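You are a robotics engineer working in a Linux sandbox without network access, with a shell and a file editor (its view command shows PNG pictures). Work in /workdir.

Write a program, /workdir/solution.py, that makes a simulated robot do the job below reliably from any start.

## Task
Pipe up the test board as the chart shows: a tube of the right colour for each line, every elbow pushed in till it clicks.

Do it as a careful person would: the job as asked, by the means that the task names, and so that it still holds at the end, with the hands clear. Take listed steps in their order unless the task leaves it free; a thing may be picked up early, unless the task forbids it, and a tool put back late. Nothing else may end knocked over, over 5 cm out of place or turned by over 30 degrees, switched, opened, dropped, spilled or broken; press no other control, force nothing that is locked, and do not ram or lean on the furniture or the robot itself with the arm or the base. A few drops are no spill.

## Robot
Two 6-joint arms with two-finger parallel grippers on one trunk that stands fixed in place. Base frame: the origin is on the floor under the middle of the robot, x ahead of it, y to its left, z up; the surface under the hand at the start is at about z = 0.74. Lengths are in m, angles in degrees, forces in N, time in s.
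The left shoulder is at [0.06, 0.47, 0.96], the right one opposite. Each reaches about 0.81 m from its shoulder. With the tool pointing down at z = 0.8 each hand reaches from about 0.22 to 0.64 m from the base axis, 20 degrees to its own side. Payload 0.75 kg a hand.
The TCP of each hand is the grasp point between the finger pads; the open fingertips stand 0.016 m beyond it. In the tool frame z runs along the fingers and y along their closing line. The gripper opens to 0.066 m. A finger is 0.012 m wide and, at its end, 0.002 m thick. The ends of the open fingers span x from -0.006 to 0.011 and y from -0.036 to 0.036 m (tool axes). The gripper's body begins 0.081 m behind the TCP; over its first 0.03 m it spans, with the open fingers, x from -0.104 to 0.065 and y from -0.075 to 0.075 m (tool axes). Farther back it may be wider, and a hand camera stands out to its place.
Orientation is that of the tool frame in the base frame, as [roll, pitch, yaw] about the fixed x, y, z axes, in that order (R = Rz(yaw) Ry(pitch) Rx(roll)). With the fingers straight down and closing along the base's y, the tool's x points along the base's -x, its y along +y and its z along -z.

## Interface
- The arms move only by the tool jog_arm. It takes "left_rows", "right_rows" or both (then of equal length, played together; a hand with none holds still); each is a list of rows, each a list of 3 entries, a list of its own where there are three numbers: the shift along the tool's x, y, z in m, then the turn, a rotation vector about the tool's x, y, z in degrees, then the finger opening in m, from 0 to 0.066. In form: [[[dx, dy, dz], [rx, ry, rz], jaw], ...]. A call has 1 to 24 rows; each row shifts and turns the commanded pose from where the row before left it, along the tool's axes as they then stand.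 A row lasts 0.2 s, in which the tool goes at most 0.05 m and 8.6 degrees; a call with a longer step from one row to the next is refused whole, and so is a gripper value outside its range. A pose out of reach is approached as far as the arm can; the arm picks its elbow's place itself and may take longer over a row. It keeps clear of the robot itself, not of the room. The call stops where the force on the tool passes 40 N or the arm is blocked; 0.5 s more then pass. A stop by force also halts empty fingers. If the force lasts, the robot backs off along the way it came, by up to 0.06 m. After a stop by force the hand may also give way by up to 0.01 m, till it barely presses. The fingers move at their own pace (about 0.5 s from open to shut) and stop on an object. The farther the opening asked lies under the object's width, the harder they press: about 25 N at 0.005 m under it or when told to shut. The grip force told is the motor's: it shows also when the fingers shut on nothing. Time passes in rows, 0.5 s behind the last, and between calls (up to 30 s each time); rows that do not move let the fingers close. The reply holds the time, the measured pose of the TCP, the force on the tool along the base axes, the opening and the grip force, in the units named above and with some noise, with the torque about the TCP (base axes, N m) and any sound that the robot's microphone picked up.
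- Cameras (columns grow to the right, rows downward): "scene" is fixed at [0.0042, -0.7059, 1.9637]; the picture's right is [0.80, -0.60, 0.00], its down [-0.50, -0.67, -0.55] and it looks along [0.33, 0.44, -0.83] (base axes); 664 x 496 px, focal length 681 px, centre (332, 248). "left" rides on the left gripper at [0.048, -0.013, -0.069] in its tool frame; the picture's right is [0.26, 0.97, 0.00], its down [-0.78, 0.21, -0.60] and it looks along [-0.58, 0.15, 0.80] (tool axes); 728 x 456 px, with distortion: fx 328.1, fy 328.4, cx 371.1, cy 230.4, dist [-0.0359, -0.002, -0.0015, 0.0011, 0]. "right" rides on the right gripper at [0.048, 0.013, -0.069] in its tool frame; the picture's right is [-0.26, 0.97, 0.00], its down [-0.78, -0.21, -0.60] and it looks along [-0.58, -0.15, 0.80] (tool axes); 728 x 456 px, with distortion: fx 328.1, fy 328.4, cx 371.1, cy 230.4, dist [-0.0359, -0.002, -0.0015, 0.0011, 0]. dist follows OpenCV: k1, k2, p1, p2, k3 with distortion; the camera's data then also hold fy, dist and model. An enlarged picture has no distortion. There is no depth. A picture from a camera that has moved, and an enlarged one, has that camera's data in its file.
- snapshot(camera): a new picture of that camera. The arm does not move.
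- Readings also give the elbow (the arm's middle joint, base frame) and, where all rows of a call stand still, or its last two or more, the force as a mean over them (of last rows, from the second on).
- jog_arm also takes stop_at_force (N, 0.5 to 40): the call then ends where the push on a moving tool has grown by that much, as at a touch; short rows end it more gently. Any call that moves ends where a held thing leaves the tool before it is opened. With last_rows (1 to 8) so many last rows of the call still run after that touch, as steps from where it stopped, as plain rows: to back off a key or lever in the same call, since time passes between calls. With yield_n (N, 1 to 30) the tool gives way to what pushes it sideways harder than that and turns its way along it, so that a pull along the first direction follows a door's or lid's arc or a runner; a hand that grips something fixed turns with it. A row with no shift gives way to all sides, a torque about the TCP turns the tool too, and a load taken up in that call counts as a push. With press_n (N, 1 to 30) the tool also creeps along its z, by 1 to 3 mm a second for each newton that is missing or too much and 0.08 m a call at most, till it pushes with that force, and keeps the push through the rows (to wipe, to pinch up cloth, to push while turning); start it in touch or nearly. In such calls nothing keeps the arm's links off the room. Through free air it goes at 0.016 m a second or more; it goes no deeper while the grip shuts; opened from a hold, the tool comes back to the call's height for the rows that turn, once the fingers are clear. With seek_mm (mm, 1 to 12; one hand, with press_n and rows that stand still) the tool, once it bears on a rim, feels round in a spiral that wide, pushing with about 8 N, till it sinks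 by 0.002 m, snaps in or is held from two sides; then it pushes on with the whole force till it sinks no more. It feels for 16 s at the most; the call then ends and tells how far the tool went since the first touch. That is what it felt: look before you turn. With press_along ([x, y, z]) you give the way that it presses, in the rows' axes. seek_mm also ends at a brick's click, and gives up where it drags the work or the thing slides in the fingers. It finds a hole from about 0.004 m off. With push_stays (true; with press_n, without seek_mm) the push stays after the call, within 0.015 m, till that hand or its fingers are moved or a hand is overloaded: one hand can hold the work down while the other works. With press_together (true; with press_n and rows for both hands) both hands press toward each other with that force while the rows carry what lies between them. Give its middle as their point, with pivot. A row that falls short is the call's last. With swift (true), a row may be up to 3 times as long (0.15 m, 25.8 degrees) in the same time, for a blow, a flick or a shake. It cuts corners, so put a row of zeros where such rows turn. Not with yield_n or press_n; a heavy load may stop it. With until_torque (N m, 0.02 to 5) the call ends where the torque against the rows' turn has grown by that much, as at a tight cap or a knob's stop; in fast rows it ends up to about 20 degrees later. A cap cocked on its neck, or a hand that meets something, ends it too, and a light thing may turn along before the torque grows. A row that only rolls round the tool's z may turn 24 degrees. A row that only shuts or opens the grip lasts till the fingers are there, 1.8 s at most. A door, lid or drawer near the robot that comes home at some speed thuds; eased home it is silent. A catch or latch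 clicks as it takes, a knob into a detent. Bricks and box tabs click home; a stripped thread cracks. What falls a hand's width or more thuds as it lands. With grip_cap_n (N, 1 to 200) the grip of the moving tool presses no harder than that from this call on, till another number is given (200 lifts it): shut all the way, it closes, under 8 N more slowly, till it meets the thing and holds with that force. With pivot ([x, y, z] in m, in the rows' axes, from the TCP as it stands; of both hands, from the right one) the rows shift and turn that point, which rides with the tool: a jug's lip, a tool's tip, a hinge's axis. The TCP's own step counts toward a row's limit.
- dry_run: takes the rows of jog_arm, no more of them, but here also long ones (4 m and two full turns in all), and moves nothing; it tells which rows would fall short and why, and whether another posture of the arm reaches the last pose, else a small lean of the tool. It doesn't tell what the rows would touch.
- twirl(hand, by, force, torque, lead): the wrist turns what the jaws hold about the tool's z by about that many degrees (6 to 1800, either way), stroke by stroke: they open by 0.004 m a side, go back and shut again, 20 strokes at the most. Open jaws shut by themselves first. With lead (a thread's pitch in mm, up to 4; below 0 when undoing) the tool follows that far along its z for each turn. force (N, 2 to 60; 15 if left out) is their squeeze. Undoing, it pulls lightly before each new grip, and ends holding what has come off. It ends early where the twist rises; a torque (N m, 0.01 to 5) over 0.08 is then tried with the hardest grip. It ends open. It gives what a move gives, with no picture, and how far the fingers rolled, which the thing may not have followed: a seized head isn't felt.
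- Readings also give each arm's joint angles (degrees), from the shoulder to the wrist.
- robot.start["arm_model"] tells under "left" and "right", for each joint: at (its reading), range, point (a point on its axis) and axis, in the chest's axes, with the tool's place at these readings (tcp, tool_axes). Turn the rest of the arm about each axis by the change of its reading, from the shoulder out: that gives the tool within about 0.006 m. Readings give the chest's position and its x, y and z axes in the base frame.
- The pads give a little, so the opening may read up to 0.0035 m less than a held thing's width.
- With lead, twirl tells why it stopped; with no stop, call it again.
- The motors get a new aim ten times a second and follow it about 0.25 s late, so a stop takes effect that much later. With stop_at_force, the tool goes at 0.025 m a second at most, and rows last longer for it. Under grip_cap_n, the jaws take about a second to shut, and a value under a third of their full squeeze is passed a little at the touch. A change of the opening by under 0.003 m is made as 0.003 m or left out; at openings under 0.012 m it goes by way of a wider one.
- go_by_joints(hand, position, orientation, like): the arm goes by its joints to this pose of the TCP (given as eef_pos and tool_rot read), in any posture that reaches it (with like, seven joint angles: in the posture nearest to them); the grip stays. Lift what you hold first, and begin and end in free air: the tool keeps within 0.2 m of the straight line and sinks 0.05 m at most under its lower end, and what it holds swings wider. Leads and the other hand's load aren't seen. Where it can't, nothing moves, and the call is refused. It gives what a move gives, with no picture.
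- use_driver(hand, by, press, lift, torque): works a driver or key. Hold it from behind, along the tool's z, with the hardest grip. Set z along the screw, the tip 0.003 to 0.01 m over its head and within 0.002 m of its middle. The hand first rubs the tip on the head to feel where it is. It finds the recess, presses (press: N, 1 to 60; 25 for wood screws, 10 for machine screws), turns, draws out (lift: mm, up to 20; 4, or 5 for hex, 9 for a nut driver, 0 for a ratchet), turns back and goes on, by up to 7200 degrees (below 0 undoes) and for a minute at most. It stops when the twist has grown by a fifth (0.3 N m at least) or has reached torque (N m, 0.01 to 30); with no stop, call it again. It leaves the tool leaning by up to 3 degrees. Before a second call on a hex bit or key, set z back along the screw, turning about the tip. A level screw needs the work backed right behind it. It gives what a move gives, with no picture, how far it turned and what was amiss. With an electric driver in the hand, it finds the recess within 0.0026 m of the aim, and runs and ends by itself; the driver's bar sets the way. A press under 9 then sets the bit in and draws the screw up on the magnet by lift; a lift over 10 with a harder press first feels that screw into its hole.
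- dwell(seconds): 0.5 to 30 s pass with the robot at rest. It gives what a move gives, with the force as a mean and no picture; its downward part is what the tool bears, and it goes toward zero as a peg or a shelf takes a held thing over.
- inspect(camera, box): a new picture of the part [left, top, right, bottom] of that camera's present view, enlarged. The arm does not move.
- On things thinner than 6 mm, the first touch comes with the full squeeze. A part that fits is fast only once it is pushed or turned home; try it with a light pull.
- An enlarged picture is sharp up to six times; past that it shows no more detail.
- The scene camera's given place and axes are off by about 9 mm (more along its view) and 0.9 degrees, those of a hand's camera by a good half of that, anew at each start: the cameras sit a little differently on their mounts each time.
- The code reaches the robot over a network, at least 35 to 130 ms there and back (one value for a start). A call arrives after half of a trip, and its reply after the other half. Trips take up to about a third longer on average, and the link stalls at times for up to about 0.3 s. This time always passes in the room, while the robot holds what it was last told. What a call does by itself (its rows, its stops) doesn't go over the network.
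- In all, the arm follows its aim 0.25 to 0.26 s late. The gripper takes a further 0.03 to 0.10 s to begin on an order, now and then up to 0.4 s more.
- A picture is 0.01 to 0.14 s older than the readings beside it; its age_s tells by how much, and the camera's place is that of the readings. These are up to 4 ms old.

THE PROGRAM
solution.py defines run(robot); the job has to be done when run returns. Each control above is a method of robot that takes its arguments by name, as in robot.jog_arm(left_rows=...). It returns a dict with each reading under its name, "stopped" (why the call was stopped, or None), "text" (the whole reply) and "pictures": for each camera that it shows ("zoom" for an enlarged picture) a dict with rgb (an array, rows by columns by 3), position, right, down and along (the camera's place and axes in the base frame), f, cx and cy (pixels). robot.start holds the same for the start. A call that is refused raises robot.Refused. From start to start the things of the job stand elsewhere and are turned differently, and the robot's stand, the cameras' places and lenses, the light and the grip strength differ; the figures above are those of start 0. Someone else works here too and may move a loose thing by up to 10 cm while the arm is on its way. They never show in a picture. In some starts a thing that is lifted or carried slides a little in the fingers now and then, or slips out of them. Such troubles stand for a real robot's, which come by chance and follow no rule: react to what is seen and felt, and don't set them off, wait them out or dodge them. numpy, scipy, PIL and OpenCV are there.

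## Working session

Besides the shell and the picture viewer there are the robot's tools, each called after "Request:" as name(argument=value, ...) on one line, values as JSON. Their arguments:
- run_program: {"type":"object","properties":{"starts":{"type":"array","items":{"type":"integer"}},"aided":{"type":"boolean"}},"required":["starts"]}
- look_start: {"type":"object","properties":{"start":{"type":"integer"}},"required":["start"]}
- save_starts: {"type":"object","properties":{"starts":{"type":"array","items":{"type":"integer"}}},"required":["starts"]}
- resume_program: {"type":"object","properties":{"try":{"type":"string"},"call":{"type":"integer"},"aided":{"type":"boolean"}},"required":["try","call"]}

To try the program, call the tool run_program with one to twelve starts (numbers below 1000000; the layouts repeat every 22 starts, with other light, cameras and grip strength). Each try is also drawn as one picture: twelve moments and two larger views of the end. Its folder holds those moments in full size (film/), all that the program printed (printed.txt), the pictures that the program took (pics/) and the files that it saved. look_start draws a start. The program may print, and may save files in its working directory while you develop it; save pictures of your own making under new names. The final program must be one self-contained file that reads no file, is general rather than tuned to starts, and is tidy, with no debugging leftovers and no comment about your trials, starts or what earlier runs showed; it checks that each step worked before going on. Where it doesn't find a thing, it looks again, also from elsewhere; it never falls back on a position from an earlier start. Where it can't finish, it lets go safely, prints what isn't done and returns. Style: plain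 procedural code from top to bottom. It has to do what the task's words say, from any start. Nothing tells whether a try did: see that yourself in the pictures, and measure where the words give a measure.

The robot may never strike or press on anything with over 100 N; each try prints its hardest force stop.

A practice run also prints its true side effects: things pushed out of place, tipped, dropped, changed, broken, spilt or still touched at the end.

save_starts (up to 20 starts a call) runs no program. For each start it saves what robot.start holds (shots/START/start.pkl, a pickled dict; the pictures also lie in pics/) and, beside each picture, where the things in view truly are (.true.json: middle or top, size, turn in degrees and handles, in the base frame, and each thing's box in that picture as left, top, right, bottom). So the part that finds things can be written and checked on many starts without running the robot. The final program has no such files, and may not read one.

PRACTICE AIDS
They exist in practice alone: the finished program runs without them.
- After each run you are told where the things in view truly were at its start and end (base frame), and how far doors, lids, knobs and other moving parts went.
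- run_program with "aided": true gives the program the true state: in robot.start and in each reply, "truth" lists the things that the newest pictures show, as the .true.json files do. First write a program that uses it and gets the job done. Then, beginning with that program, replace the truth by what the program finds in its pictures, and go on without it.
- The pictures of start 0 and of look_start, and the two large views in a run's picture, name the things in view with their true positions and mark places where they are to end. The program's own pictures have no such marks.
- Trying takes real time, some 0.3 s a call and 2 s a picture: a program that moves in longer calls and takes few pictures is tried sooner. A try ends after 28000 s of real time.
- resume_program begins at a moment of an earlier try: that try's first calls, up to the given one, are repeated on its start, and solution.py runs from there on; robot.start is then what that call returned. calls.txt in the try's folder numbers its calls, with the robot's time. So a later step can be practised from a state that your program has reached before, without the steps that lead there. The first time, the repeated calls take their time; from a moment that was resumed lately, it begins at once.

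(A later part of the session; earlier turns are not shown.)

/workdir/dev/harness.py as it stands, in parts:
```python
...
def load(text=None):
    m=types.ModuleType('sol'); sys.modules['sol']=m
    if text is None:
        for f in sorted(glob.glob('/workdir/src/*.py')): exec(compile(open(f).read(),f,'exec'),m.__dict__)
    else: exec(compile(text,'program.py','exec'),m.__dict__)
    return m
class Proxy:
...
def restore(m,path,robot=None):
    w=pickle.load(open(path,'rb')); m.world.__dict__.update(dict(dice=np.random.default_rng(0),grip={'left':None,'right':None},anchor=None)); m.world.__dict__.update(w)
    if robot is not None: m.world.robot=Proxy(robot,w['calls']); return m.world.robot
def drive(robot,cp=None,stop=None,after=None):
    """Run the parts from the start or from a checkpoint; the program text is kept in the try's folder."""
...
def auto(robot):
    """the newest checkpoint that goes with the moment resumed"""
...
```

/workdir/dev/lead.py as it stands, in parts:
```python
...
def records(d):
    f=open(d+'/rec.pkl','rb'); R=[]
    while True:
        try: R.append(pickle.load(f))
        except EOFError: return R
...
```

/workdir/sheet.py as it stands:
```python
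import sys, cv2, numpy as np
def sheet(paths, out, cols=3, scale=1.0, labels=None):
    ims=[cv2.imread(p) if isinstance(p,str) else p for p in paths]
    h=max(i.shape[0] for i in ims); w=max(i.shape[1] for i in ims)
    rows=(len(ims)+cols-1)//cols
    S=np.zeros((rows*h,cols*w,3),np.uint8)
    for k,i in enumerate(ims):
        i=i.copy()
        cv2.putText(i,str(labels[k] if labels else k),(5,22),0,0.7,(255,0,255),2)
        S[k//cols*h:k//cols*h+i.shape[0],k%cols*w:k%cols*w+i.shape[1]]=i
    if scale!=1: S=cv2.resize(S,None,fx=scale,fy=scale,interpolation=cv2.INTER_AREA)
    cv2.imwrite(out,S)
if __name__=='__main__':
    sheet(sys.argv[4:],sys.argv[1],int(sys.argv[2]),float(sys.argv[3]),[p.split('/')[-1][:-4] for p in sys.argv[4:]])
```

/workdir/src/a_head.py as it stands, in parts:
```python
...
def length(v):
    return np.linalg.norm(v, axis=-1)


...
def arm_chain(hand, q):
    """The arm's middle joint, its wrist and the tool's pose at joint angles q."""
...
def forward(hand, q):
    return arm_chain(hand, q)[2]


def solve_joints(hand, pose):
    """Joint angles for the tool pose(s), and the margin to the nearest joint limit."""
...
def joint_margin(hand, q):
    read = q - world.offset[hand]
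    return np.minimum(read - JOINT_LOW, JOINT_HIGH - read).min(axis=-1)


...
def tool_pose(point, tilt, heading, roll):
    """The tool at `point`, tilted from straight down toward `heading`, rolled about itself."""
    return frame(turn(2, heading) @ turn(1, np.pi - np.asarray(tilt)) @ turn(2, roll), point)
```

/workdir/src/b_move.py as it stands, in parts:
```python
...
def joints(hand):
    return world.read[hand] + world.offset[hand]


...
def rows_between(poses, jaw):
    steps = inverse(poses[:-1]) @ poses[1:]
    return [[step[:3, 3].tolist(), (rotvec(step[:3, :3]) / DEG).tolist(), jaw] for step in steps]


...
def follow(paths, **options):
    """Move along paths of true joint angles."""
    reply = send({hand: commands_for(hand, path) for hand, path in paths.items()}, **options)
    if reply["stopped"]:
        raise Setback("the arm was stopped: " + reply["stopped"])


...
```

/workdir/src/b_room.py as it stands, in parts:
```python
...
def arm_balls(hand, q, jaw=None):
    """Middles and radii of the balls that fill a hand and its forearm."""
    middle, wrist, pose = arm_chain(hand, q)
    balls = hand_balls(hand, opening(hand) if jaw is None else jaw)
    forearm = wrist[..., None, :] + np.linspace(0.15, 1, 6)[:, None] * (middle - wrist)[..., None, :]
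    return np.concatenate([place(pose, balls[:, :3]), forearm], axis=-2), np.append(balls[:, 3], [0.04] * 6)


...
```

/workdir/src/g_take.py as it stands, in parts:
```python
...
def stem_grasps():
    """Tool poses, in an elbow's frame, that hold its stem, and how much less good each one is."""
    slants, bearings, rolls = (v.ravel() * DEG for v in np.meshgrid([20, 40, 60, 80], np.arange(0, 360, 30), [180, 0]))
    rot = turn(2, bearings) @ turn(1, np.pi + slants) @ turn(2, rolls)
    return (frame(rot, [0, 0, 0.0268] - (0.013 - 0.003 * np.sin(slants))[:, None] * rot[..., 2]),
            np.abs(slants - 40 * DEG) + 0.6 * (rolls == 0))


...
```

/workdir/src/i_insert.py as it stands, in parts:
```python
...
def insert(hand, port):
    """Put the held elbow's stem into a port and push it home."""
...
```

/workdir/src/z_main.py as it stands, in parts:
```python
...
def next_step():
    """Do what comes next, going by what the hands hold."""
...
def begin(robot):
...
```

View /workdir/tmp/a.png

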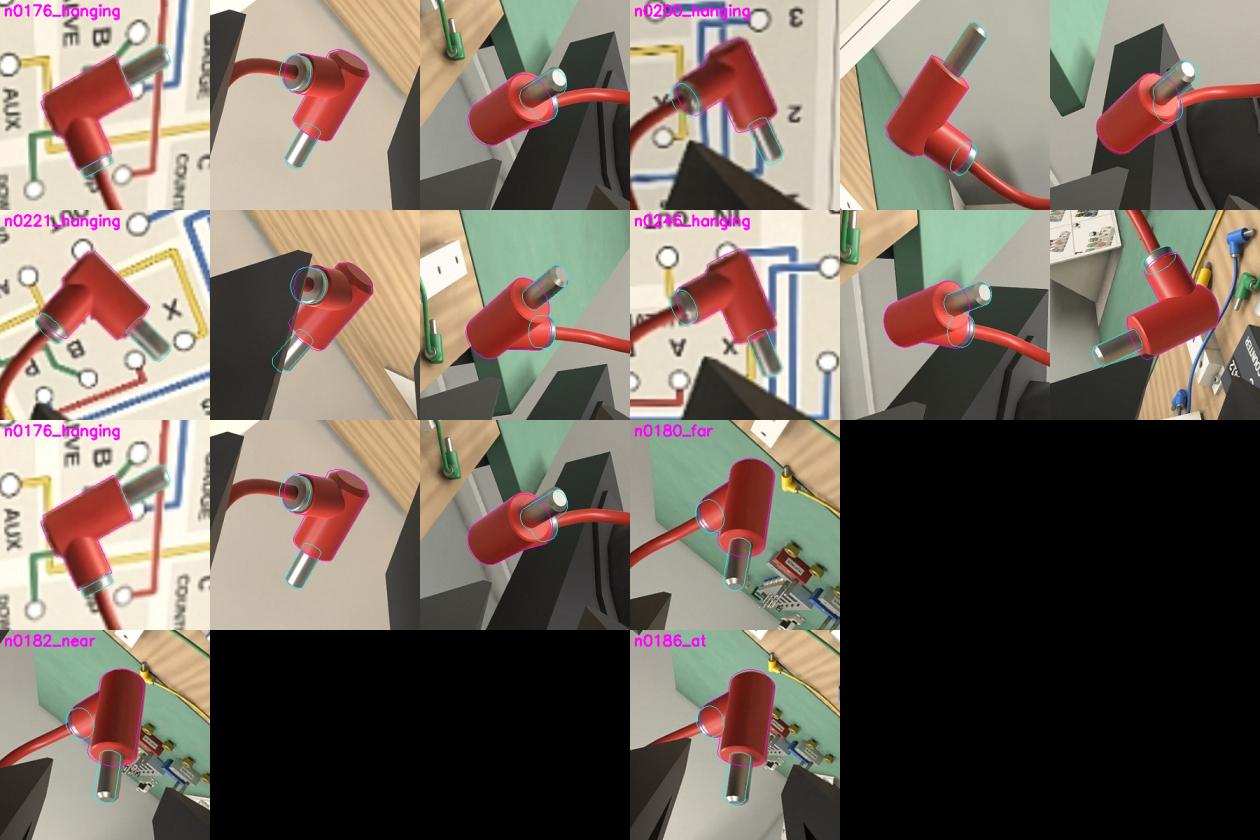

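```bash
cd /workdir; cat > solution.py <<'E'
import sys; sys.path.insert(0,'/workdir/dev')
from harness import *
def go(m):
    g,c=m.stem_grasps(); c=c+5; c[82]=0
    m.stem_grasps=lambda:(g,c)
    m.next_step()
def run(robot):
    drive(robot,auto(robot),after=go)
E
```

```text
(no output)
```

Request:
resume_program(try="030_start0", call=159, aided=true)

```text
start 0: the program ran to its end; ended at 315 s after 29 calls; force stops 0; side effects: tb red5 a is still touched; picture: runs/032_start0/film.png
truly, at the start (base frame, m): blue air tube middle [0.59, 0.162, 0.755]; blue elbow middle [0.464, 0.187, 0.747], turned -103.0 degrees; blue elbow middle [0.702, 0.181, 0.747], turned 42.0 degrees; blue air tube middle [0.623, -0.318, 0.755]; blue elbow middle [0.51, -0.368, 0.746], turned -91.0 degrees; blue elbow middle [0.713, -0.34, 0.748], turned -103.0 degrees; blue air tube middle [0.485, 0.333, 0.743]; blue elbow middle [0.365, 0.323, 0.746], turned -82.0 degrees; blue elbow middle [0.588, 0.337, 0.747], turned -123.0 degrees; yellow air tube middle [0.415, 0.147, 0.751]; yellow elbow middle [0.34, 0.103, 0.751], turned -102.0 degrees; yellow elbow middle [0.541, 0.141, 0.746], turned 57.0 degrees; yellow air tube middle [0.535, -0.459, 0.744]; yellow elbow middle [0.409, -0.478, 0.747], turned -74.0 degrees; yellow elbow middle [0.586, -0.426, 0.746], turned -85.0 degrees; red air tube middle [0.641, 0.212, 0.753]
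truly, at the end (base frame, m): blue air tube middle [0.59, 0.163, 0.755]; blue elbow middle [0.464, 0.187, 0.747], turned -94.0 degrees; blue elbow middle [0.702, 0.181, 0.747], turned 41.0 degrees; blue air tube middle [0.623, -0.318, 0.755]; blue elbow middle [0.51, -0.368, 0.746], turned -91.0 degrees; blue elbow middle [0.713, -0.34, 0.748], turned -103.0 degrees; blue air tube middle [0.484, 0.321, 0.743]; blue elbow middle [0.362, 0.325, 0.746], turned -80.0 degrees; blue elbow middle [0.572, 0.29, 0.747], turned -160.0 degrees; yellow air tube middle [0.415, 0.147, 0.751]; yellow elbow middle [0.34, 0.103, 0.751], turned -102.0 degrees; yellow air tube middle [0.535, -0.459, 0.744]; yellow elbow middle [0.409, -0.478, 0.747], turned -74.0 degrees; yellow elbow middle [0.586, -0.426, 0.746], turned -85.0 degrees; red air tube middle [0.371, 0.012, 1.046]; red elbow middle [0.361, -0.016, 1.107], turned -23.0 degrees
from (np.float64(0.0), '/workdir/runs/031_start0/cp0159.pkl')
ended by Setback('the fingers missed the elbow')
filled 0 mishaps 0 calls 188 real 38
```

```bash
cd /workdir; grep -v "^ \|Trace" runs/032_start0/log.txt | cut -c1-170; cd runs/032_start0; python3 /workdir/sheet.py /workdir/tmp/a.png 3 0.7 n*far* n*near* n*_at* $(ls film/* | tail -3)
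```

```text
[164 279s] swing 0.0032
[168 286s] swing 0.0001
[176 298s] hanging 0.054 0.8099 [0.3796 0.0359 0.9398] stem [0.3753 0.4119 0.8304] arm [-0.321  -0.7827  0.5333]
[176 298s] arranged 0 82 -1.4872 taker z [ 0.2998 -0.3237 -0.8974] holder z [ 0.346   0.9258 -0.1524]
[179 306s] far
[182 308s] near
[184 310s] settled 0.001
[185 310s] at
[186 311s] opening 0.0
sol.Setback: the fingers missed the elbow
```

View /workdir/tmp/a.png

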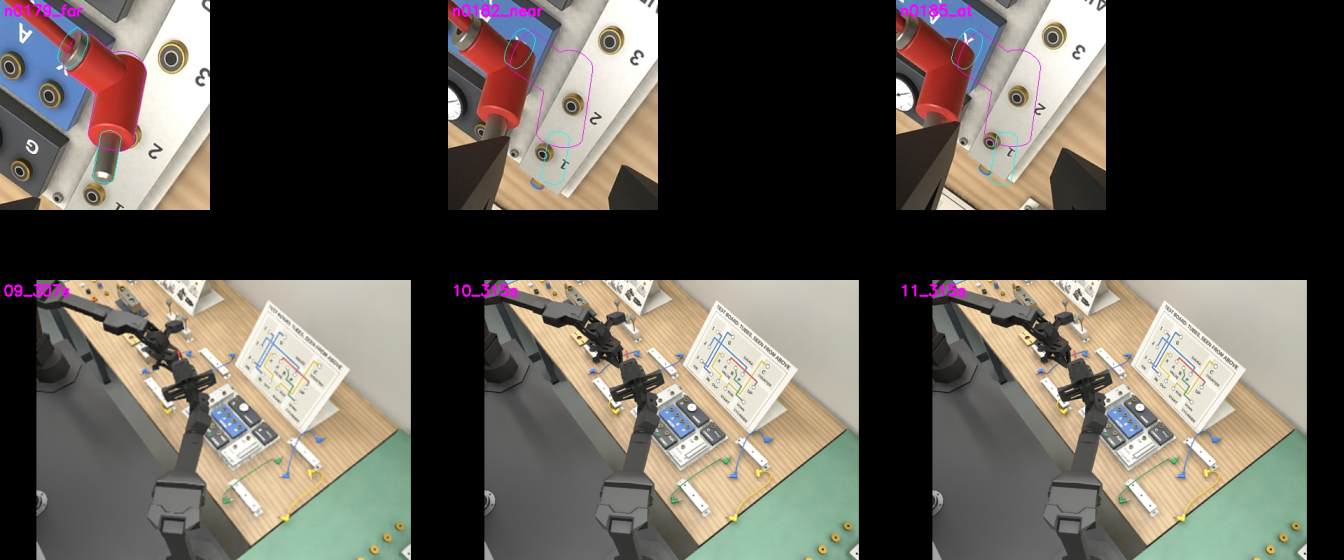

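```bash
cd /workdir; for s in 0 3 4; do grep "out of reach" runs/030_start$s/log.txt | cut -c1-330 | head -3; done; cat > tmp/t.py <<'E'
from lead import *
m=load(); D=m.DEG
for d,ns in (('030_start0',(433,434)),('030_start3',(288,289,290,291)),('030_start4',(473,474))):
    restore(m,'runs/'+d+'/end.pkl'); w=m.world; R=records('runs/'+d)
    for a,b in zip(R,R[1:]+R[-1:]):
        if a['n'] in ns:
            for h in m.HANDS:
                if h+'_rows' in a['kw']:
                    print(d,a['n'],h,len(a['kw'][h+'_rows']),'from',np.round(a['cmd'][h]/D),'to',np.round(b['cmd'][h]/D),'read',np.delete(a['r'][h+'_joint angles'],2),np.round(m.forward(h,b['cmd'][h])[:3,3],3))
import pickle
print(pickle.load(open(glob.glob('shots/*/start.pkl')[0],'rb'))['arm_model']['left']['range'])
E
dev/py tmp/t.py
```

```text
[434 690s]    reply: {'left hand out of reach, approached as far as the arm can': "row 20 (row 20: the arm would meet the robot's body; short by 0.014 m and 3.0 degrees)"}
[289 472s]    reply: {'right hand out of reach, approached as far as the arm can': "row 3 (row 3: the arm would meet the robot's body; short by 0.006 m and 0.0 degrees)"}
[290 473s]    reply: {'right hand out of reach, approached as far as the arm can': "row 1 (row 1: the arm would meet the robot's body; short by 0.006 m and 1.0 degrees)"}
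[291 473s]    reply: {'right hand out of reach, approached as far as the arm can': "row 1 (row 1: the arm would meet the robot's body; short by 0.006 m and 1.0 degrees)"}
[474 797s]    reply: {'left hand out of reach, approached as far as the arm can': "row 16 (row 16: the arm would meet the robot's body; short by 0.01 m and 4.0 degrees)", 'stops so far': '1, the hardest at 40 N'}
030_start0 433 left 15 from [ 67.  20.  97. -61.  64. -72.] to [  60.   47.   84. -108.   83. -132.] read [  60.3   46.6   85.7 -107.5   82.3 -130.6] [0.494 0.092 0.947]
030_start0 433 right 15 from [  43.   31.   76.  115.   54. -136.] to [ 17.  42.  93.  81.  96. -64.] read [ 17.   41.1  93.4  80.9  95.6 -64.4] [ 0.407 -0.16   0.925]
030_start0 434 left 24 from [  60.   47.   84. -108.   83. -132.] to [  84.   45.   82.  -91.   40. -101.] read [ 80.5  46.4  81.8 -92.5  44.9 -94.2] [ 0.256 -0.128  0.859]
030_start0 434 right 24 from [ 17.  42.  93.  81.  96. -64.] to [ 57.  40.  76. -31.  69. 104.] read [ 49.3  35.5  71.  -10.9  72.2  85.2] [ 0.414 -0.101  0.845]
030_start3 289 right 5 from [105.  17. 141. -99.  88.   2.] to [  96.   22.  136. -105.   86.   -0.] read [ 100.6   19.6  138.6 -101.9   87.5    0.5] [ 0.217 -0.119  0.943]
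030_start3 290 right 4 from [  96.   22.  136. -105.   86.   -0.] to [  96.   24.  134. -108.   84.   -1.] read [ 100.6   19.6  138.6 -102.    87.5    0.5] [ 0.212 -0.098  0.936]
030_start3 291 right 4 from [  96.   24.  134. -108.   84.   -1.] to [  96.   26.  132. -111.   83.   -1.] read [ 100.6   19.7  138.6 -102.    87.5    0.4] [ 0.206 -0.078  0.929]
030_start4 473 left 11 from [  78.   48.   95. -103.   98.  -19.] to [  67.   27.  117. -124.   68.   42.] read [  66.7   26.6  115.3 -122.3   67.7   40.1] [0.396 0.078 0.962]
030_start4 473 right 11 from [ 53.  26.  33.  21.  80. 150.] to [42.  7. 87. 90. 38. 98.] read [41.6  8.4 86.  88.9 38.3 98.1] [ 0.389 -0.01   1.22 ]
030_start4 474 left 20 from [  67.   27.  117. -124.   68.   42.] to [ 93.  50.  72. -79.  70. -96.] read [ 86.9  41.9  85.  -89.8  69.5 -65.9] [ 0.217 -0.101  0.883]
030_start4 474 right 20 from [42.  7. 87. 90. 38. 98.] to [ 64.  45.  66. -29.  79. 113.] read [ 56.7  34.2  69.3  -9.7  72.6 110.8] [ 0.371 -0.059  0.849]
[[-175.0, 175.0], [-104.0, 70.0], [0.0, 0.0], [2.0, 178.0], [-175.0, 175.0], [-105.0, 126.0], [-175.0, 175.0]]
```

```bash
cd /workdir; cat > tmp/t.py <<'E'
from lead import *
m=load(); D=m.DEG
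for d,ns,h in (('030_start0',(434,),'left'),('030_start3',(289,298,304,319,321),'right'),('030_start4',(474,),'left')):
    restore(m,'runs/'+d+'/end.pkl'); w=m.world; R=records('runs/'+d)
    for a in R:
        if a['n'] in ns:
            q=np.delete(a['r'][h+'_joint angles'],2)*D
            mid,wr,pose=m.arm_chain(h,q); c,r=m.arm_balls(h,q); k=np.argmin(c[:,0]-r); k2=np.argmin(m.length(c[:,:2])-r)
            print(d,a['n'],'mid',mid,'wrist',wr,'tcp',pose[:3,3],'| minx',c[k],r[k],'| rad',c[k2],r[k2],(m.length(c[:,:2])-r)[k2].round(3))
E
dev/py tmp/t.py; grep "out of reach" runs/030_start3/log.txt | cut -c1-230 | tail -4
```

```text
030_start0 434 mid [0.1026 0.2152 1.1238] wrist [ 0.1415 -0.0173  0.9382] tcp [ 0.2994 -0.1074  0.8556] | minx [0.1026 0.2152 1.1238] 0.04 | rad [0.1357 0.0176 0.9661] 0.04 0.097
030_start3 289 mid [ 0.0312 -0.3159  1.2226] wrist [ 0.0107 -0.2064  0.9441] tcp [ 0.1949 -0.1298  0.9513] | minx [ 0.0104 -0.2065  0.9441] 0.04 | rad [ 0.0841 -0.1121  0.965 ] 0.019 0.121
030_start3 298 mid [ 0.0176 -0.3488  1.2376] wrist [-0.0191 -0.2441  0.9588] tcp [ 0.1657 -0.1723  0.9825] | minx [-0.0194 -0.2442  0.9588] 0.04 | rad [ 0.0546 -0.1526  0.9891] 0.019 0.143
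030_start3 304 mid [ 0.0618 -0.3244  1.229 ] wrist [ 0.063  -0.2223  0.9469] tcp [ 0.2454 -0.1409  0.9498] | minx [ 0.0618 -0.3244  1.229 ] 0.04 | rad [ 0.1339 -0.1248  0.96  ] 0.019 0.164
030_start3 319 mid [ 0.0239 -0.3343  1.2317] wrist [ 0.0161 -0.305   0.9333] tcp [ 0.214  -0.3315  0.9374] | minx [ 0.0158 -0.305   0.9332] 0.04 | rad [ 0.1091 -0.25    0.8788] 0.03 0.243
030_start3 321 mid [ 0.0229 -0.3326  1.2307] wrist [ 0.0156 -0.3054  0.9321] tcp [ 0.2136 -0.3308  0.9375] | minx [ 0.0153 -0.3053  0.9321] 0.04 | rad [ 0.1086 -0.2503  0.8777] 0.03 0.243
030_start4 474 mid [0.0732 0.2257 1.1435] wrist [ 0.0862 -0.0139  0.9634] tcp [ 0.276  -0.0592  0.9209] | minx [0.0732 0.2257 1.1435] 0.04 | rad [ 0.0859 -0.0138  0.9635] 0.04 0.047
[300 482s]    reply: {'right hand out of reach, approached as far as the arm can': "row 1 (row 1: the arm would meet the robot's body; short by 0.006 m and 2.0 degrees)"}
[304 484s]    reply: {'right hand out of reach, approached as far as the arm can': "row 5 (row 5: the arm would meet the robot's body; short by 0.014 m and 2.0 degrees)"}
[319 529s]    reply: {'right hand out of reach, approached as far as the arm can': "row 9 (row 9: the arm would meet the robot's body; short by 0.008 m and 1.0 degrees)"}
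[321 531s]    reply: {'right hand out of reach, approached as far as the arm can': "row 1 (row 1: the arm would meet the robot's body; short by 0.003 m and 3.0 degrees)"}
```

View /workdir/start0/pics/000_scene.png

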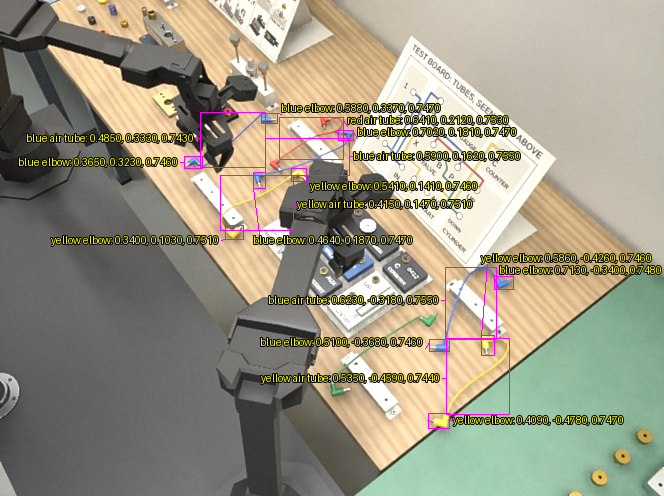

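```bash
cd /workdir; cat > solution.py <<'E'
import sys; sys.path.insert(0,'/workdir/dev')
from harness import *
def run(robot):
    m=load(); P=Proxy(robot); m.begin(P); w=m.world; D=m.DEG; rng=np.random.default_rng(1); out=[]
    for h in m.HANDS:
        o=m.OTHER[h]
        m.follow({o:m.leg({o:m.joints(o)},{o:m.solve_joints(o,m.tool_pose([0.4,-0.6*m.SIDE[o],1.05],10*D,0,0))[0]})[o]})
        m.follow({h:m.leg({h:m.joints(h)},{h:m.solve_joints(h,m.tool_pose([0.36,-0.15*m.SIDE[h],1.02],40*D,0,0))[0]})[h]})
        n=0
        while n<170:
            p=rng.uniform([0.1,-0.35,0.8],[0.4,0.35,1.25]); T=m.tool_pose(p,rng.uniform(20,120)*D,m.SIDE[h]*rng.uniform(-50,130)*D,rng.uniform(-3.1,3.1))
            q,mg=m.solve_joints(h,T)
            if mg<3*D: continue
            path=m.leg({h:w.command[h]},{h:q})[h]
            if m.joint_margin(h,path).min()<2*D: continue
            path=path[np.linspace(0,len(path)-1,min(len(path),25)).round().astype(int)]
            n+=1
            try: r=robot.dry_run(**{h+'_rows':m.rows_between(m.forward(h,path),0.03)})
            except robot.Refused as e: continue
            out.append((h,path,r['text'],m.joints(o)))
    pickle.dump(out,open('probe.pkl','wb'))
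E
```

```text
(no output)
```

Request:
run_program(starts=[3], aided=true)

```text
start 3: the program ran to its end; ended at 32 s after 344 calls; force stops 0; side effects: none; picture: runs/033_start3/film.png
truly, at the start (base frame, m): blue air tube middle [0.366, 0.219, 0.754]; blue elbow middle [0.267, 0.232, 0.753], turned -97.0 degrees; blue elbow middle [0.495, 0.209, 0.746], turned 166.0 degrees; blue air tube middle [0.64, -0.257, 0.743]; blue elbow middle [0.588, -0.142, 0.746], turned -179.0 degrees; blue elbow middle [0.624, -0.33, 0.747], turned 141.0 degrees; blue air tube middle [0.632, 0.353, 0.747]; blue elbow middle [0.513, 0.352, 0.747], turned 127.0 degrees; blue elbow middle [0.675, 0.383, 0.748], turned 177.0 degrees; yellow air tube middle [0.391, 0.128, 0.744]; yellow elbow middle [0.284, 0.112, 0.746], turned -151.0 degrees; yellow elbow middle [0.491, 0.158, 0.746], turned -92.0 degrees; yellow air tube middle [0.402, -0.384, 0.755]; yellow elbow middle [0.353, -0.372, 0.746], turned 150.0 degrees; yellow elbow middle [0.525, -0.387, 0.746], turned -180.0 degrees; red air tube middle [0.462, 0.323, 0.751]
truly, at the end (base frame, m): blue air tube middle [0.366, 0.219, 0.754]; blue elbow middle [0.267, 0.232, 0.753], turned -97.0 degrees; blue elbow middle [0.495, 0.209, 0.746], turned 166.0 degrees; blue air tube middle [0.64, -0.257, 0.743]; blue elbow middle [0.588, -0.142, 0.746], turned -179.0 degrees; blue elbow middle [0.624, -0.33, 0.747], turned 141.0 degrees; blue air tube middle [0.632, 0.353, 0.747]; blue elbow middle [0.513, 0.352, 0.747], turned 127.0 degrees; blue elbow middle [0.675, 0.383, 0.748], turned 177.0 degrees; yellow air tube middle [0.391, 0.128, 0.744]; yellow elbow middle [0.284, 0.112, 0.746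], turned -151.0 degrees; yellow elbow middle [0.491, 0.158, 0.746], turned -92.0 degrees; yellow air tube middle [0.402, -0.384, 0.755]; yellow elbow middle [0.353, -0.372, 0.746], turned 150.0 degrees; yellow elbow middle [0.525, -0.387, 0.746], turned -180.0 degrees; red air tube middle [0.462, 0.323, 0.751]
```

```bash
cd /workdir; cat > tmp/t.py <<'E'
import pickle
o=pickle.load(open('runs/033_start3/probe.pkl','rb')); print(len(o))
seen=set()
import re
for h,p,t,_ in o:
    k=re.sub(r'[\d.-]+','#',t)[:90]
    if k not in seen and len(seen)<7: seen.add(k); print(len(p),t[:420].replace('\n',' | '))
E
dev/py tmp/t.py
```

```text
340
25 every row is in reach
25 left hand would fall short: row 20, 21, 22, 23, 24 (row 20: the arm would meet the robot's body; short by 0.011 m and 10.0 degrees; no clear posture reaches the last pose from here; it does with the tool turned by [-11.0, 0.0, -28.0] degrees about the base axes)
25 left hand would fall short: row 18, 19, 20, 21, 22, 23, 24 (row 18: the arm would meet the robot's body; short by 0.011 m and 8.0 degrees; no clear posture reaches the last pose from here)
25 left hand would fall short: row 22, 23, 24 (row 22: the arm would meet the robot's body; short by 0.011 m and 7.0 degrees; no clear posture reaches the last pose from here; it does with the tool turned by [7.0, 13.0, -3.0] degrees about the base axes)
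25 left hand would fall short: row 19, 20, 21, 22, 23, 24 (row 19: the arm would meet the robot's body; short by 0.013 m and 9.0 degrees; no clear posture reaches the last pose from here; it does with the tool turned by [16.0, 17.0, -19.0] degrees about the base axes)
25 left hand would fall short: row 21, 22, 23, 24 (row 21: the arm would meet the robot's body; short by 0.006 m and 7.0 degrees; no clear posture reaches the last pose from here)
25 left hand would fall short: row 23, 24 (row 23: the arm would meet the robot's body; short by 0.013 m and 3.0 degrees; no clear posture reaches the last pose from here; it does with the tool turned by [-1.0, 9.0, -29.0] degrees about the base axes)
```

```bash
cd /workdir; cat > tmp/t.py <<'E'
from harness import *
import re,cv2
m=load(); restore(m,'runs/030_start3/end.pkl'); w=m.world; D=m.DEG
o=pickle.load(open('runs/033_start3/probe.pkl','rb'))
free=[];blk=[]
for h,p,t,_ in o:
    k=re.search(r'\(row (\d+): ([^;]*)',t)
    if not k: free+=[(h,q) for q in p[1:]]
    else:
        n=int(k[1]); free+=[(h,q) for q in p[1:n]]
        if 'body' in k[2]: blk.append((h,p[n]))
        else: print(k[2])
print(len(free),len(blk))
im=np.full((700,1400,3),255,np.uint8)
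def px(v,k): return (int(350-v[1]*700),int(450-v[0]*1000)) if k==0 else (int(900+v[0]*1000),int(400-(v[2]-0.96)*1000))
for S,col in((free,(0,160,0)),(blk,(0,0,255))):
    for h,q in S:
        mid,wr,pose=m.arm_chain(h,q)
        for k in(0,1): cv2.circle(im,px(wr,k),1 if S is free else 3,col,-1)
for v in np.arange(-0.4,0.41,0.1):
    cv2.putText(im,f'{v:.1f}',px([-0.15,v],0),0,0.4,(0,0,0)); cv2.putText(im,f'{v:.1f}',px([v,0.49],0),0,0.4,(0,0,0)); cv2.putText(im,f'{v:.1f}',px([v,0,0.7],1),0,0.4,(0,0,0)); cv2.putText(im,f'{v+1:.1f}',px([-0.18,0,v+1],1),0,0.4,(0,0,0))
cv2.imwrite('tmp/a.png',im)
pickle.dump((free,blk),open('tmp/probe.pkl','wb'))
E
dev/py tmp/t.py | sort | uniq -c
```

```text
      1 7694 39
```

View /workdir/tmp/a.png

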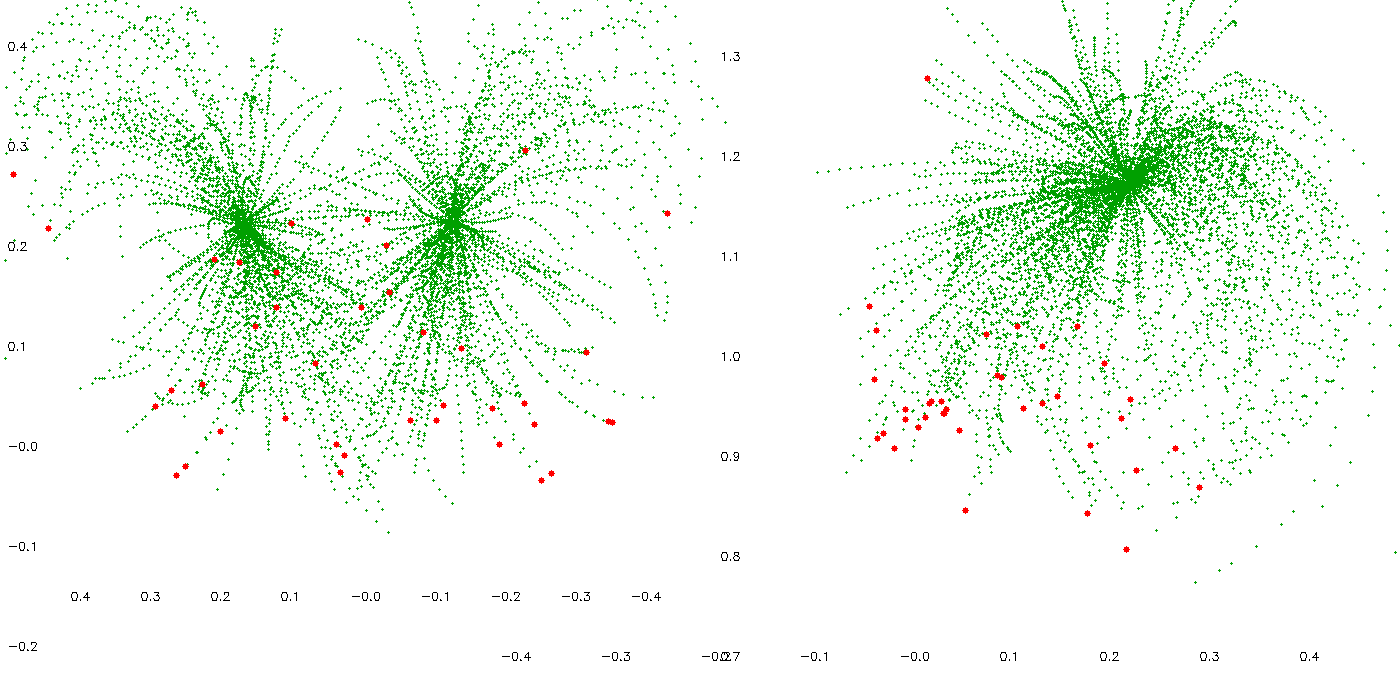

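```bash
cd /workdir; cat > tmp/t.py <<'E'
from harness import *
m=load(); restore(m,'runs/030_start3/end.pkl'); w=m.world; D=m.DEG
free,blk=pickle.load(open('tmp/probe.pkl','rb'))
def feat(h,q):
    c,r=m.arm_balls(h,q,0.03); c,r=c[:-5],r[:-5]
    own=m.length(c[:,:2]-w.shoulder[h][:2])-r; tr=m.length(c[:,:2])-r
    return own.min(),c[own.argmin(),2],tr.min(),c[tr.argmin(),2]
for h,q in sorted(blk,key=lambda x:x[1][2]): print(h[0],np.round(q/D).astype(int),np.round(feat(h,q),2),np.round(m.arm_chain(h,q)[1],2))
Q=np.array([q for h,q in free])/D; print(Q.max(0),Q.min(0),np.percentile(Q[:,2],[90,97,99]))
F=np.array([feat(h,q) for h,q in free]); print(np.sort(F[:,0])[:20],np.sort(F[:,2])[:20])
E
dev/py tmp/t.py
```

```text
r [ 78  59  37  16  71 148] [0.5  0.93 0.13 0.94] [0.18 0.1  1.03]
r [ 87  42  71 -27  41 149] [0.44 1.04 0.04 1.04] [0.09 0.05 1.03]
l [71 49 72 73 42 21] [0.44 0.98 0.15 0.87] [ 0.23 -0.03  0.96]
l [ 80  44  82 -66  77 -73] [0.42 0.98 0.1  0.98] [ 0.14 -0.02  0.96]
l [ 98  46  90 -97  88 -13] [ 0.39  0.94 -0.03  0.91] [-0.01  0.01  0.91]
l [ 100   44   91 -106   90  -60] [ 0.39  0.95 -0.03  0.93] [-0.02  0.01  0.92]
l [ 97  39  94 -71  90 -49] [ 0.36  0.92 -0.02  0.95] [0.01 0.02 0.95]
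l [  67   56   96  151   90 -147] [0.36 0.85 0.13 0.86] [0.23 0.08 0.81]
r [ 71  31  97   8  27 -10] [0.37 1.03 0.13 0.9 ] [ 0.2  -0.05  1.  ]
r [107 -40  98 -38 109  13] [0.03 1.36 0.24 1.35] [ 0.03 -0.37  1.39]
r [ 77  33 102 -63  35  41] [0.35 1.   0.13 0.96] [ 0.16 -0.06  0.96]
r [ 95  30 112 -94  54 -19] [0.32 0.99 0.02 0.85] [ 0.03 -0.09  0.96]
l [  94   28  114 -107   55  -44] [0.31 0.99 0.05 0.91] [0.03 0.09 0.96]
l [ 77  20 114 -25  59  10] [0.29 0.91 0.14 1.01] [0.14 0.11 1.01]
r [ 81  17 114 -37  35  19] [0.3  1.06 0.1  0.92] [ 0.12 -0.1   1.03]
l [ 68  44 119 -71  91 135] [0.24 0.86 0.2  0.85] [0.19 0.16 0.85]
r [ 95  25 121 -37  87 -77] [0.22 0.95 0.09 0.96] [ 0.03 -0.12  0.96]
l [ 79  25 123 -63  82 -50] [0.24 0.93 0.14 0.95] [0.12 0.14 0.95]
r [  93   26  124 -107   67  -12] [0.27 0.98 0.08 0.85] [ 0.04 -0.13  0.95]
r [109 -49 124 -77  83 103] [0.02 1.27 0.27 1.28] [ 0.03 -0.38  1.28]
r [  43   38  124   86   82 -134] [0.26 0.87 0.18 0.85] [ 0.3  -0.25  0.87]
r [ 82  17 129 -45  60 -12] [0.22 0.89 0.14 0.87] [ 0.1  -0.16  0.98]
l [ 65  29 130 143  54  16] [0.25 0.96 0.13 0.9 ] [0.19 0.19 0.91]
l [ 98  24 134 -63 104 -53] [0.17 0.87 0.15 0.93] [0.02 0.19 0.93]
l [ 89  41 136 -91 103  78] [0.22 0.89 0.16 0.86] [0.07 0.21 0.85]
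r [  94   16  139 -114   66  -37] [0.21 1.   0.11 0.94] [ 0.04 -0.2   0.96]
r [102  20 140 -76  67 158] [0.19 0.88 0.15 0.88] [ 0.01 -0.21  0.94]
l [108  22 143 -59  87 -97] [0.1  0.91 0.2  0.93] [-0.02  0.24  0.93]
l [111   9 145 -73  86 -84] [0.13 0.93 0.18 0.92] [-0.03  0.25  0.98]
r [115 -10 145 -49 104 145] [0.09 1.03 0.23 1.01] [-0.03 -0.27  1.05]
l [ -3  24 148  49  98 -21] [0.09 0.9  0.34 0.93] [0.28 0.48 0.91]
r [ 93  14 148 -72  70  48] [0.16 0.91 0.18 0.89] [ 0.05 -0.25  0.95]
l [  90   19  149  -68   80 -101] [0.08 0.9  0.22 0.93] [0.06 0.26 0.93]
r [115  -8 150 -62 104  43] [0.1  1.02 0.19 1.01] [-0.02 -0.29  1.03]
r [ 99  15 151 -56  65 149] [0.1  0.89 0.23 0.94] [ 0.03 -0.26  0.94]
l [  95   13  154 -105   71   22] [0.14 0.99 0.19 0.86] [0.04 0.28 0.95]
r [  5  31 154  85  74  25] [0.1  0.8  0.31 0.84] [ 0.24 -0.45  0.89]
l [ 14  13 159  99  50 -50] [0.12 0.99 0.34 0.82] [0.22 0.43 0.94]
r [  74   -6  165 -152   28  -48] [0.08 1.03 0.25 0.9 ] [ 0.1  -0.34  0.98]
[109.7412  62.738  165.9123 158.5728 116.7818 164.7997] [ -35.2098  -66.9768   23.5423 -162.4341   18.3318 -165.1513] [125.3806 139.1406 149.2108]
[-0.0366 -0.0339 -0.032  -0.0102 -0.0052 -0.0042 -0.0036  0.0011  0.0039  0.0058  0.0075  0.0082  0.0116  0.0177  0.0186  0.0257  0.026   0.0283  0.0287  0.0309] [-0.0355 -0.0342 -0.0318 -0.0316 -0.0297 -0.0295 -0.0293 -0.0293 -0.0278 -0.0274 -0.0271 -0.0267 -0.0266 -0.0256 -0.0255 -0.0255 -0.0254 -0.0246 -0.0245 -0.0244]
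```

```bash
cd /workdir; cat > tmp/t.py <<'E'
from harness import *
m=load(); restore(m,'runs/030_start3/end.pkl'); w=m.world; D=m.DEG
free,blk=pickle.load(open('tmp/probe.pkl','rb'))
C=[]
for h in m.HANDS:
    c,r=m.arm_balls(h,np.array([q for g,q in free if g==h]),0.03); C.append(np.concatenate([c,np.broadcast_to(r[:,None],c.shape[:2]+(1,))],-1).reshape(-1,4))
C=np.vstack(C); C[:,1]=np.abs(C[:,1])
print('z\\|y|',*[f'{y:5.2f}' for y in np.arange(0,0.55,0.05)])
for z in np.arange(1.1,0.74,-0.03):
    row=[]
    for y in np.arange(0,0.55,0.05):
        d=np.hypot(np.maximum(np.abs(C[:,1]-y)-0.025,0),C[:,2]-z); k=d<C[:,3]
        row.append((C[k,0]-np.sqrt(C[k,3]**2-d[k]**2)).min(initial=9))
    print(f'{z:5.2f}',*[f'{v:5.2f}' for v in row])
E
dev/py tmp/t.py
```

```text
z\|y|  0.00  0.05  0.10  0.15  0.20  0.25  0.30  0.35  0.40  0.45  0.50
 1.10 -0.07 -0.07 -0.07 -0.06 -0.06 -0.06 -0.05 -0.03 -0.01 -0.02 -0.03
 1.07 -0.09 -0.09 -0.07 -0.05 -0.07 -0.07 -0.05 -0.03  0.00  0.06  0.07
 1.04 -0.09 -0.10 -0.09 -0.06 -0.07 -0.06 -0.05 -0.02  0.01  0.16  0.16
 1.01 -0.08 -0.08 -0.06 -0.07 -0.07 -0.07 -0.03 -0.02  0.06  0.18  0.18
 0.98 -0.07 -0.07 -0.06 -0.08 -0.08 -0.06  0.00  0.06  0.07  0.18  0.18
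 0.95 -0.06 -0.07 -0.07 -0.08 -0.08 -0.04  0.00  0.06  0.08  0.14  0.19
 0.92 -0.07 -0.07 -0.08 -0.09 -0.08 -0.03 -0.02  0.01  0.08  0.14  0.15
 0.89 -0.08 -0.07 -0.09 -0.09 -0.08  0.00 -0.01  0.01  0.17  0.15  0.15
 0.86 -0.04  0.02 -0.07 -0.08  0.01  0.05  0.05  0.09  0.15  0.16  0.20
 0.83  0.16  0.06  0.18  0.06  0.05  0.09  0.09  0.18  0.16  0.17  0.21
 0.80  0.22  0.19  0.18  0.16  0.19  0.22  0.24  0.19  0.18  0.20  9.00
 0.77  9.00  0.29  0.26  0.30  0.25  0.26  0.25  0.25  9.00  9.00  9.00
 0.74  9.00  9.00  9.00  0.21  0.21  0.26  0.28  9.00  9.00  9.00  9.00
```

```bash
cd /workdir; cat > tmp/t.py <<'E'
from harness import *
from scipy.spatial import cKDTree
m=load(); restore(m,'runs/030_start3/end.pkl'); w=m.world; D=m.DEG
free,blk=pickle.load(open('tmp/probe.pkl','rb'))
o=pickle.load(open('runs/033_start3/probe.pkl','rb'))
import re
for h,p,t,_ in o:
    k=re.search(r'\(row (\d+): ([^;]*); short by ([\d.]+) m and ([\d.]+)',t)
    if k:
        n=int(k[1]); q=p[n]; c,r=m.arm_balls(h,q,0.03); low=np.argmin(c[:,2]-r)
        if abs(q[2]/D)<132: print(h[0],n,len(p),k[3],k[4],np.round(q/D).astype(int),'step',np.round((p[n]-p[n-1])/D).astype(int),'tcp',np.round(m.forward(h,q)[:3,3],2),'low',np.round(c[low]-r[low]*m.UP,2), 'posture' if 'another' in t else '')
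E
dev/py tmp/t.py
```

```text
l 20 25 0.011 10.0 [ 80  44  82 -66  77 -73] step [ 1  3 -2 -1  1 -8] tcp [0.32 0.02 0.87] low [0.17 0.01 0.81] 
l 20 25 0.017 9.0 [ 98  46  90 -97  88 -13] step [ 1  3 -2 -3  2 -6] tcp [ 0.19 -0.04  0.92] low [ 0.07 -0.05  0.81] 
l 18 25 0.011 8.0 [ 97  39  94 -71  90 -49] step [ 2  3 -1 -2  2 -8] tcp [0.2  0.04 0.9 ] low [0.07 0.02 0.82] 
l 22 25 0.011 7.0 [ 100   44   91 -106   90  -60] step [ 1  3 -2 -3  2 -7] tcp [ 0.16 -0.06  0.96] low [ 0.08 -0.01  0.82] 
l 19 25 0.013 9.0 [  94   28  114 -107   55  -44] step [ 1  2  0 -4  0 -7] tcp [ 0.18 -0.03  0.9 ] low [0.07 0.06 0.82] 
l 23 25 0.013 3.0 [ 65  29 130 143  54  16] step [ 3  1  1  8  0 -3] tcp [0.17 0.   0.85] low [0.19 0.14 0.78] 
l 22 25 0.016 6.0 [ 77  20 114 -25  59  10] step [ 1  2  0  1  0 -5] tcp [0.21 0.15 0.83] low [0.2  0.15 0.81] 
l 23 25 0.013 9.0 [  67   56   96  151   90 -147] step [  4   3  -2  11   2 -13] tcp [ 0.2  -0.1   0.89] low [0.23 0.08 0.77] 
l 18 25 0.011 12.0 [ 79  25 123 -63  82 -50] step [ 1  3  1 -1  1 -8] tcp [0.28 0.23 0.88] low [0.15 0.18 0.81] 
l 24 25 0.004 1.0 [ 68  44 119 -71  91 135] step [ 0  3  0 -1  1  2] tcp [0.34 0.29 0.83] low [0.27 0.24 0.77] 
l 21 25 0.028 5.0 [71 49 72 73 42 21] step [ 2  4 -3  8 -1 -4] tcp [ 0.14 -0.17  0.85] low [ 0.14 -0.17  0.83] 
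r 18 25 0.013 8.0 [ 95  30 112 -94  54 -19] step [ 1  2  0 -3  0 -6] tcp [0.18 0.01 0.87] low [ 0.05 -0.04  0.82] 
r 22 25 0.008 6.0 [ 95  25 121 -37  87 -77] step [ 2  3  0  0  1 -8] tcp [ 0.16 -0.24  0.86] low [ 0.02 -0.2   0.84] 
r 17 25 0.013 10.0 [  93   26  124 -107   67  -12] step [ 1  2  1 -5  1 -6] tcp [ 0.22 -0.04  0.91] low [ 0.09 -0.09  0.82] 
r 21 25 0.005 1.0 [ 87  42  71 -27  41 149] step [ 1  3 -3  1 -1  4] tcp [0.15 0.14 0.86] low [0.15 0.13 0.84] 
r 21 25 0.017 10.0 [ 82  17 129 -45  60 -12] step [ 2  2  1  0  0 -6] tcp [ 0.22 -0.22  0.83] low [ 0.21 -0.23  0.81] 
r 21 25 0.004 2.0 [  43   38  124   86   82 -134] step [ 1  2  2  5  1 -9] tcp [ 0.16 -0.11  0.84] low [ 0.27 -0.15  0.8 ] 
r 24 25 0.008 2.0 [109 -49 124 -77  83 103] step [ 4 -2  0 -1  1  1] tcp [ 0.2  -0.28  1.24] low [ 0.12 -0.65  1.16] 
r 23 25 0.009 2.0 [ 71  31  97   8  27 -10] step [ 0  1 -1  1 -1 -3] tcp [0.22 0.03 0.82] low [0.23 0.03 0.8 ] 
r 18 25 0.006 2.0 [ 81  17 114 -37  35  19] step [ 1  2  0  0 -2 -5] tcp [ 0.2  -0.05  0.86] low [ 0.19 -0.05  0.83] 
r 23 25 0.004 1.0 [107 -40  98 -38 109  13] step [ 6 -2 -2  0  3 -4] tcp [ 0.13 -0.31  1.23] low [ 0.1  -0.61  1.19] 
r 24 25 0.004 1.0 [ 78  59  37  16  71 148] step [ 0  4 -6  3  1  4] tcp [0.14 0.16 0.85] low [0.15 0.17 0.83] 
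r 23 25 0.01 3.0 [ 77  33 102 -63  35  41] step [ 0  1 -1 -1 -1 -2] tcp [ 0.27 -0.    0.81] low [ 0.27 -0.    0.79] 
```

```bash
cd /workdir; cat > tmp/t.py <<'E'
from lead import *
m=load(); restore(m,'runs/030_start3/end.pkl'); w=m.world; D=m.DEG
free,blk=pickle.load(open('tmp/probe.pkl','rb'))
for d,ns,h in (('030_start0',(434,),'left'),('030_start3',(289,298,304,319,321),'right'),('030_start4',(474,),'left')):
    for a in records('runs/'+d):
        if a['n'] in ns: blk.append((h,np.delete(a['r'][h+'_joint angles'],2)*D))
def balls(S):
    out=[m.arm_balls(h,q,0.03) for h,q in S]; return np.array([o[0] for o in out]),out[0][1],np.array([w.shoulder[h] for h,q in S])
(B,r,bs),(F,_,fs)=balls(blk),balls(free[::2])
def ped(C,s,top): return (np.hypot(m.length(C[...,:2]-s[:,None,:2]),np.maximum(C[...,2]-top,0))-r)[:,:-5].min(1)
def box(C,x0,z0,sl): return (np.hypot(np.maximum(C[...,0]-x0,0),np.maximum(C[...,2]-z0,0))-r)[:,sl].min(1)
n=m.FINGER_BALLS
pb=ped(B,bs,1.0)
for x0 in (0.14,0.17,0.2,0.22):
  for z0 in (0.7,0.74,0.77):
    for sl,name in((slice(0,None),'all'),):
        b=box(B,x0,z0,sl); f=box(F,x0,z0,sl); k=(pb>0.15)&(np.array([q[1] for h,q in blk])>-0.5)
        print(x0,z0,name,np.round(np.sort(b[k])[-7:],3),'free below',[(f<t).mean().round(3) for t in np.sort(b[k])[[-4,-1]]])
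b,bb=box(B,0.17,0.74,slice(0,n)),box(B,0.17,0.74,slice(n,None))
print(np.round(np.c_[b,bb,pb][np.argsort(bb)]*1000).astype(int).tolist())
f,ff=box(F,0.17,0.74,slice(0,n)),box(F,0.17,0.74,slice(n,None)); print(np.sort(f)[:10],np.sort(ff)[:10],np.sort(ped(F,fs,1.0))[:10])
E
dev/py tmp/t.py
```

```text
0.14 0.7 all [0.132 0.133 0.136 0.136 0.137 0.143 0.156] free below [np.float64(0.008), np.float64(0.024)]
0.14 0.74 all [0.093 0.095 0.096 0.096 0.097 0.106 0.116] free below [np.float64(0.006), np.float64(0.022)]
0.14 0.77 all [0.066 0.066 0.067 0.067 0.068 0.08  0.086] free below [np.float64(0.005), np.float64(0.019)]
0.17 0.7 all [0.132 0.133 0.136 0.136 0.136 0.137 0.156] free below [np.float64(0.014), np.float64(0.03)]
0.17 0.74 all [0.092 0.093 0.096 0.096 0.096 0.097 0.116] free below [np.float64(0.011), np.float64(0.028)]
0.17 0.77 all [0.062 0.063 0.066 0.066 0.067 0.067 0.086] free below [np.float64(0.01), np.float64(0.026)]
0.2 0.7 all [0.132 0.133 0.135 0.136 0.136 0.137 0.156] free below [np.float64(0.018), np.float64(0.037)]
0.2 0.74 all [0.092 0.093 0.095 0.096 0.096 0.097 0.116] free below [np.float64(0.017), np.float64(0.035)]
0.2 0.77 all [0.062 0.063 0.065 0.066 0.066 0.067 0.086] free below [np.float64(0.016), np.float64(0.032)]
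0.22 0.7 all [0.132 0.133 0.135 0.136 0.136 0.137 0.156] free below [np.float64(0.02), np.float64(0.039)]
0.22 0.74 all [0.092 0.093 0.095 0.096 0.096 0.097 0.116] free below [np.float64(0.019), np.float64(0.038)]
0.22 0.77 all [0.062 0.063 0.065 0.066 0.066 0.067 0.086] free below [np.float64(0.018), np.float64(0.037)]
[[88, 24, 102], [101, 36, 250], [109, 51, 361], [99, 54, 217], [80, 62, 264], [141, 68, 395], [129, 68, 241], [118, 69, 419], [149, 73, 417], [145, 73, 242], [115, 76, 317], [142, 76, 274], [149, 76, 361], [83, 77, 103], [72, 78, 120], [144, 80, 311], [128, 81, 142], [101, 83, 192], [174, 83, 392], [87, 85, 354], [110, 85, 85], [156, 87, 209], [114, 88, 104], [160, 90, 171], [168, 91, 409], [141, 91, 88], [178, 92, 192], [174, 93, 211], [82, 95, 220], [105, 96, 162], [97, 96, 224], [153, 96, 93], [153, 98, 93], [89, 99, 445], [89, 102, 84], [68, 111, 367], [199, 116, 183], [74, 136, 286], [166, 142, 126], [97, 146, 441], [96, 152, 302], [87, 156, 500], [230, 201, 105], [247, 214, 95], [475, 421, 234], [464, 447, 263]]
[0.0594 0.0828 0.0837 0.091  0.0917 0.0928 0.0957 0.0967 0.0996 0.1004] [0.039  0.0499 0.0602 0.0603 0.0651 0.0654 0.0665 0.0761 0.0777 0.0782] [0.0779 0.0781 0.0877 0.0877 0.0926 0.0972 0.0973 0.0981 0.0983 0.1035]
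```

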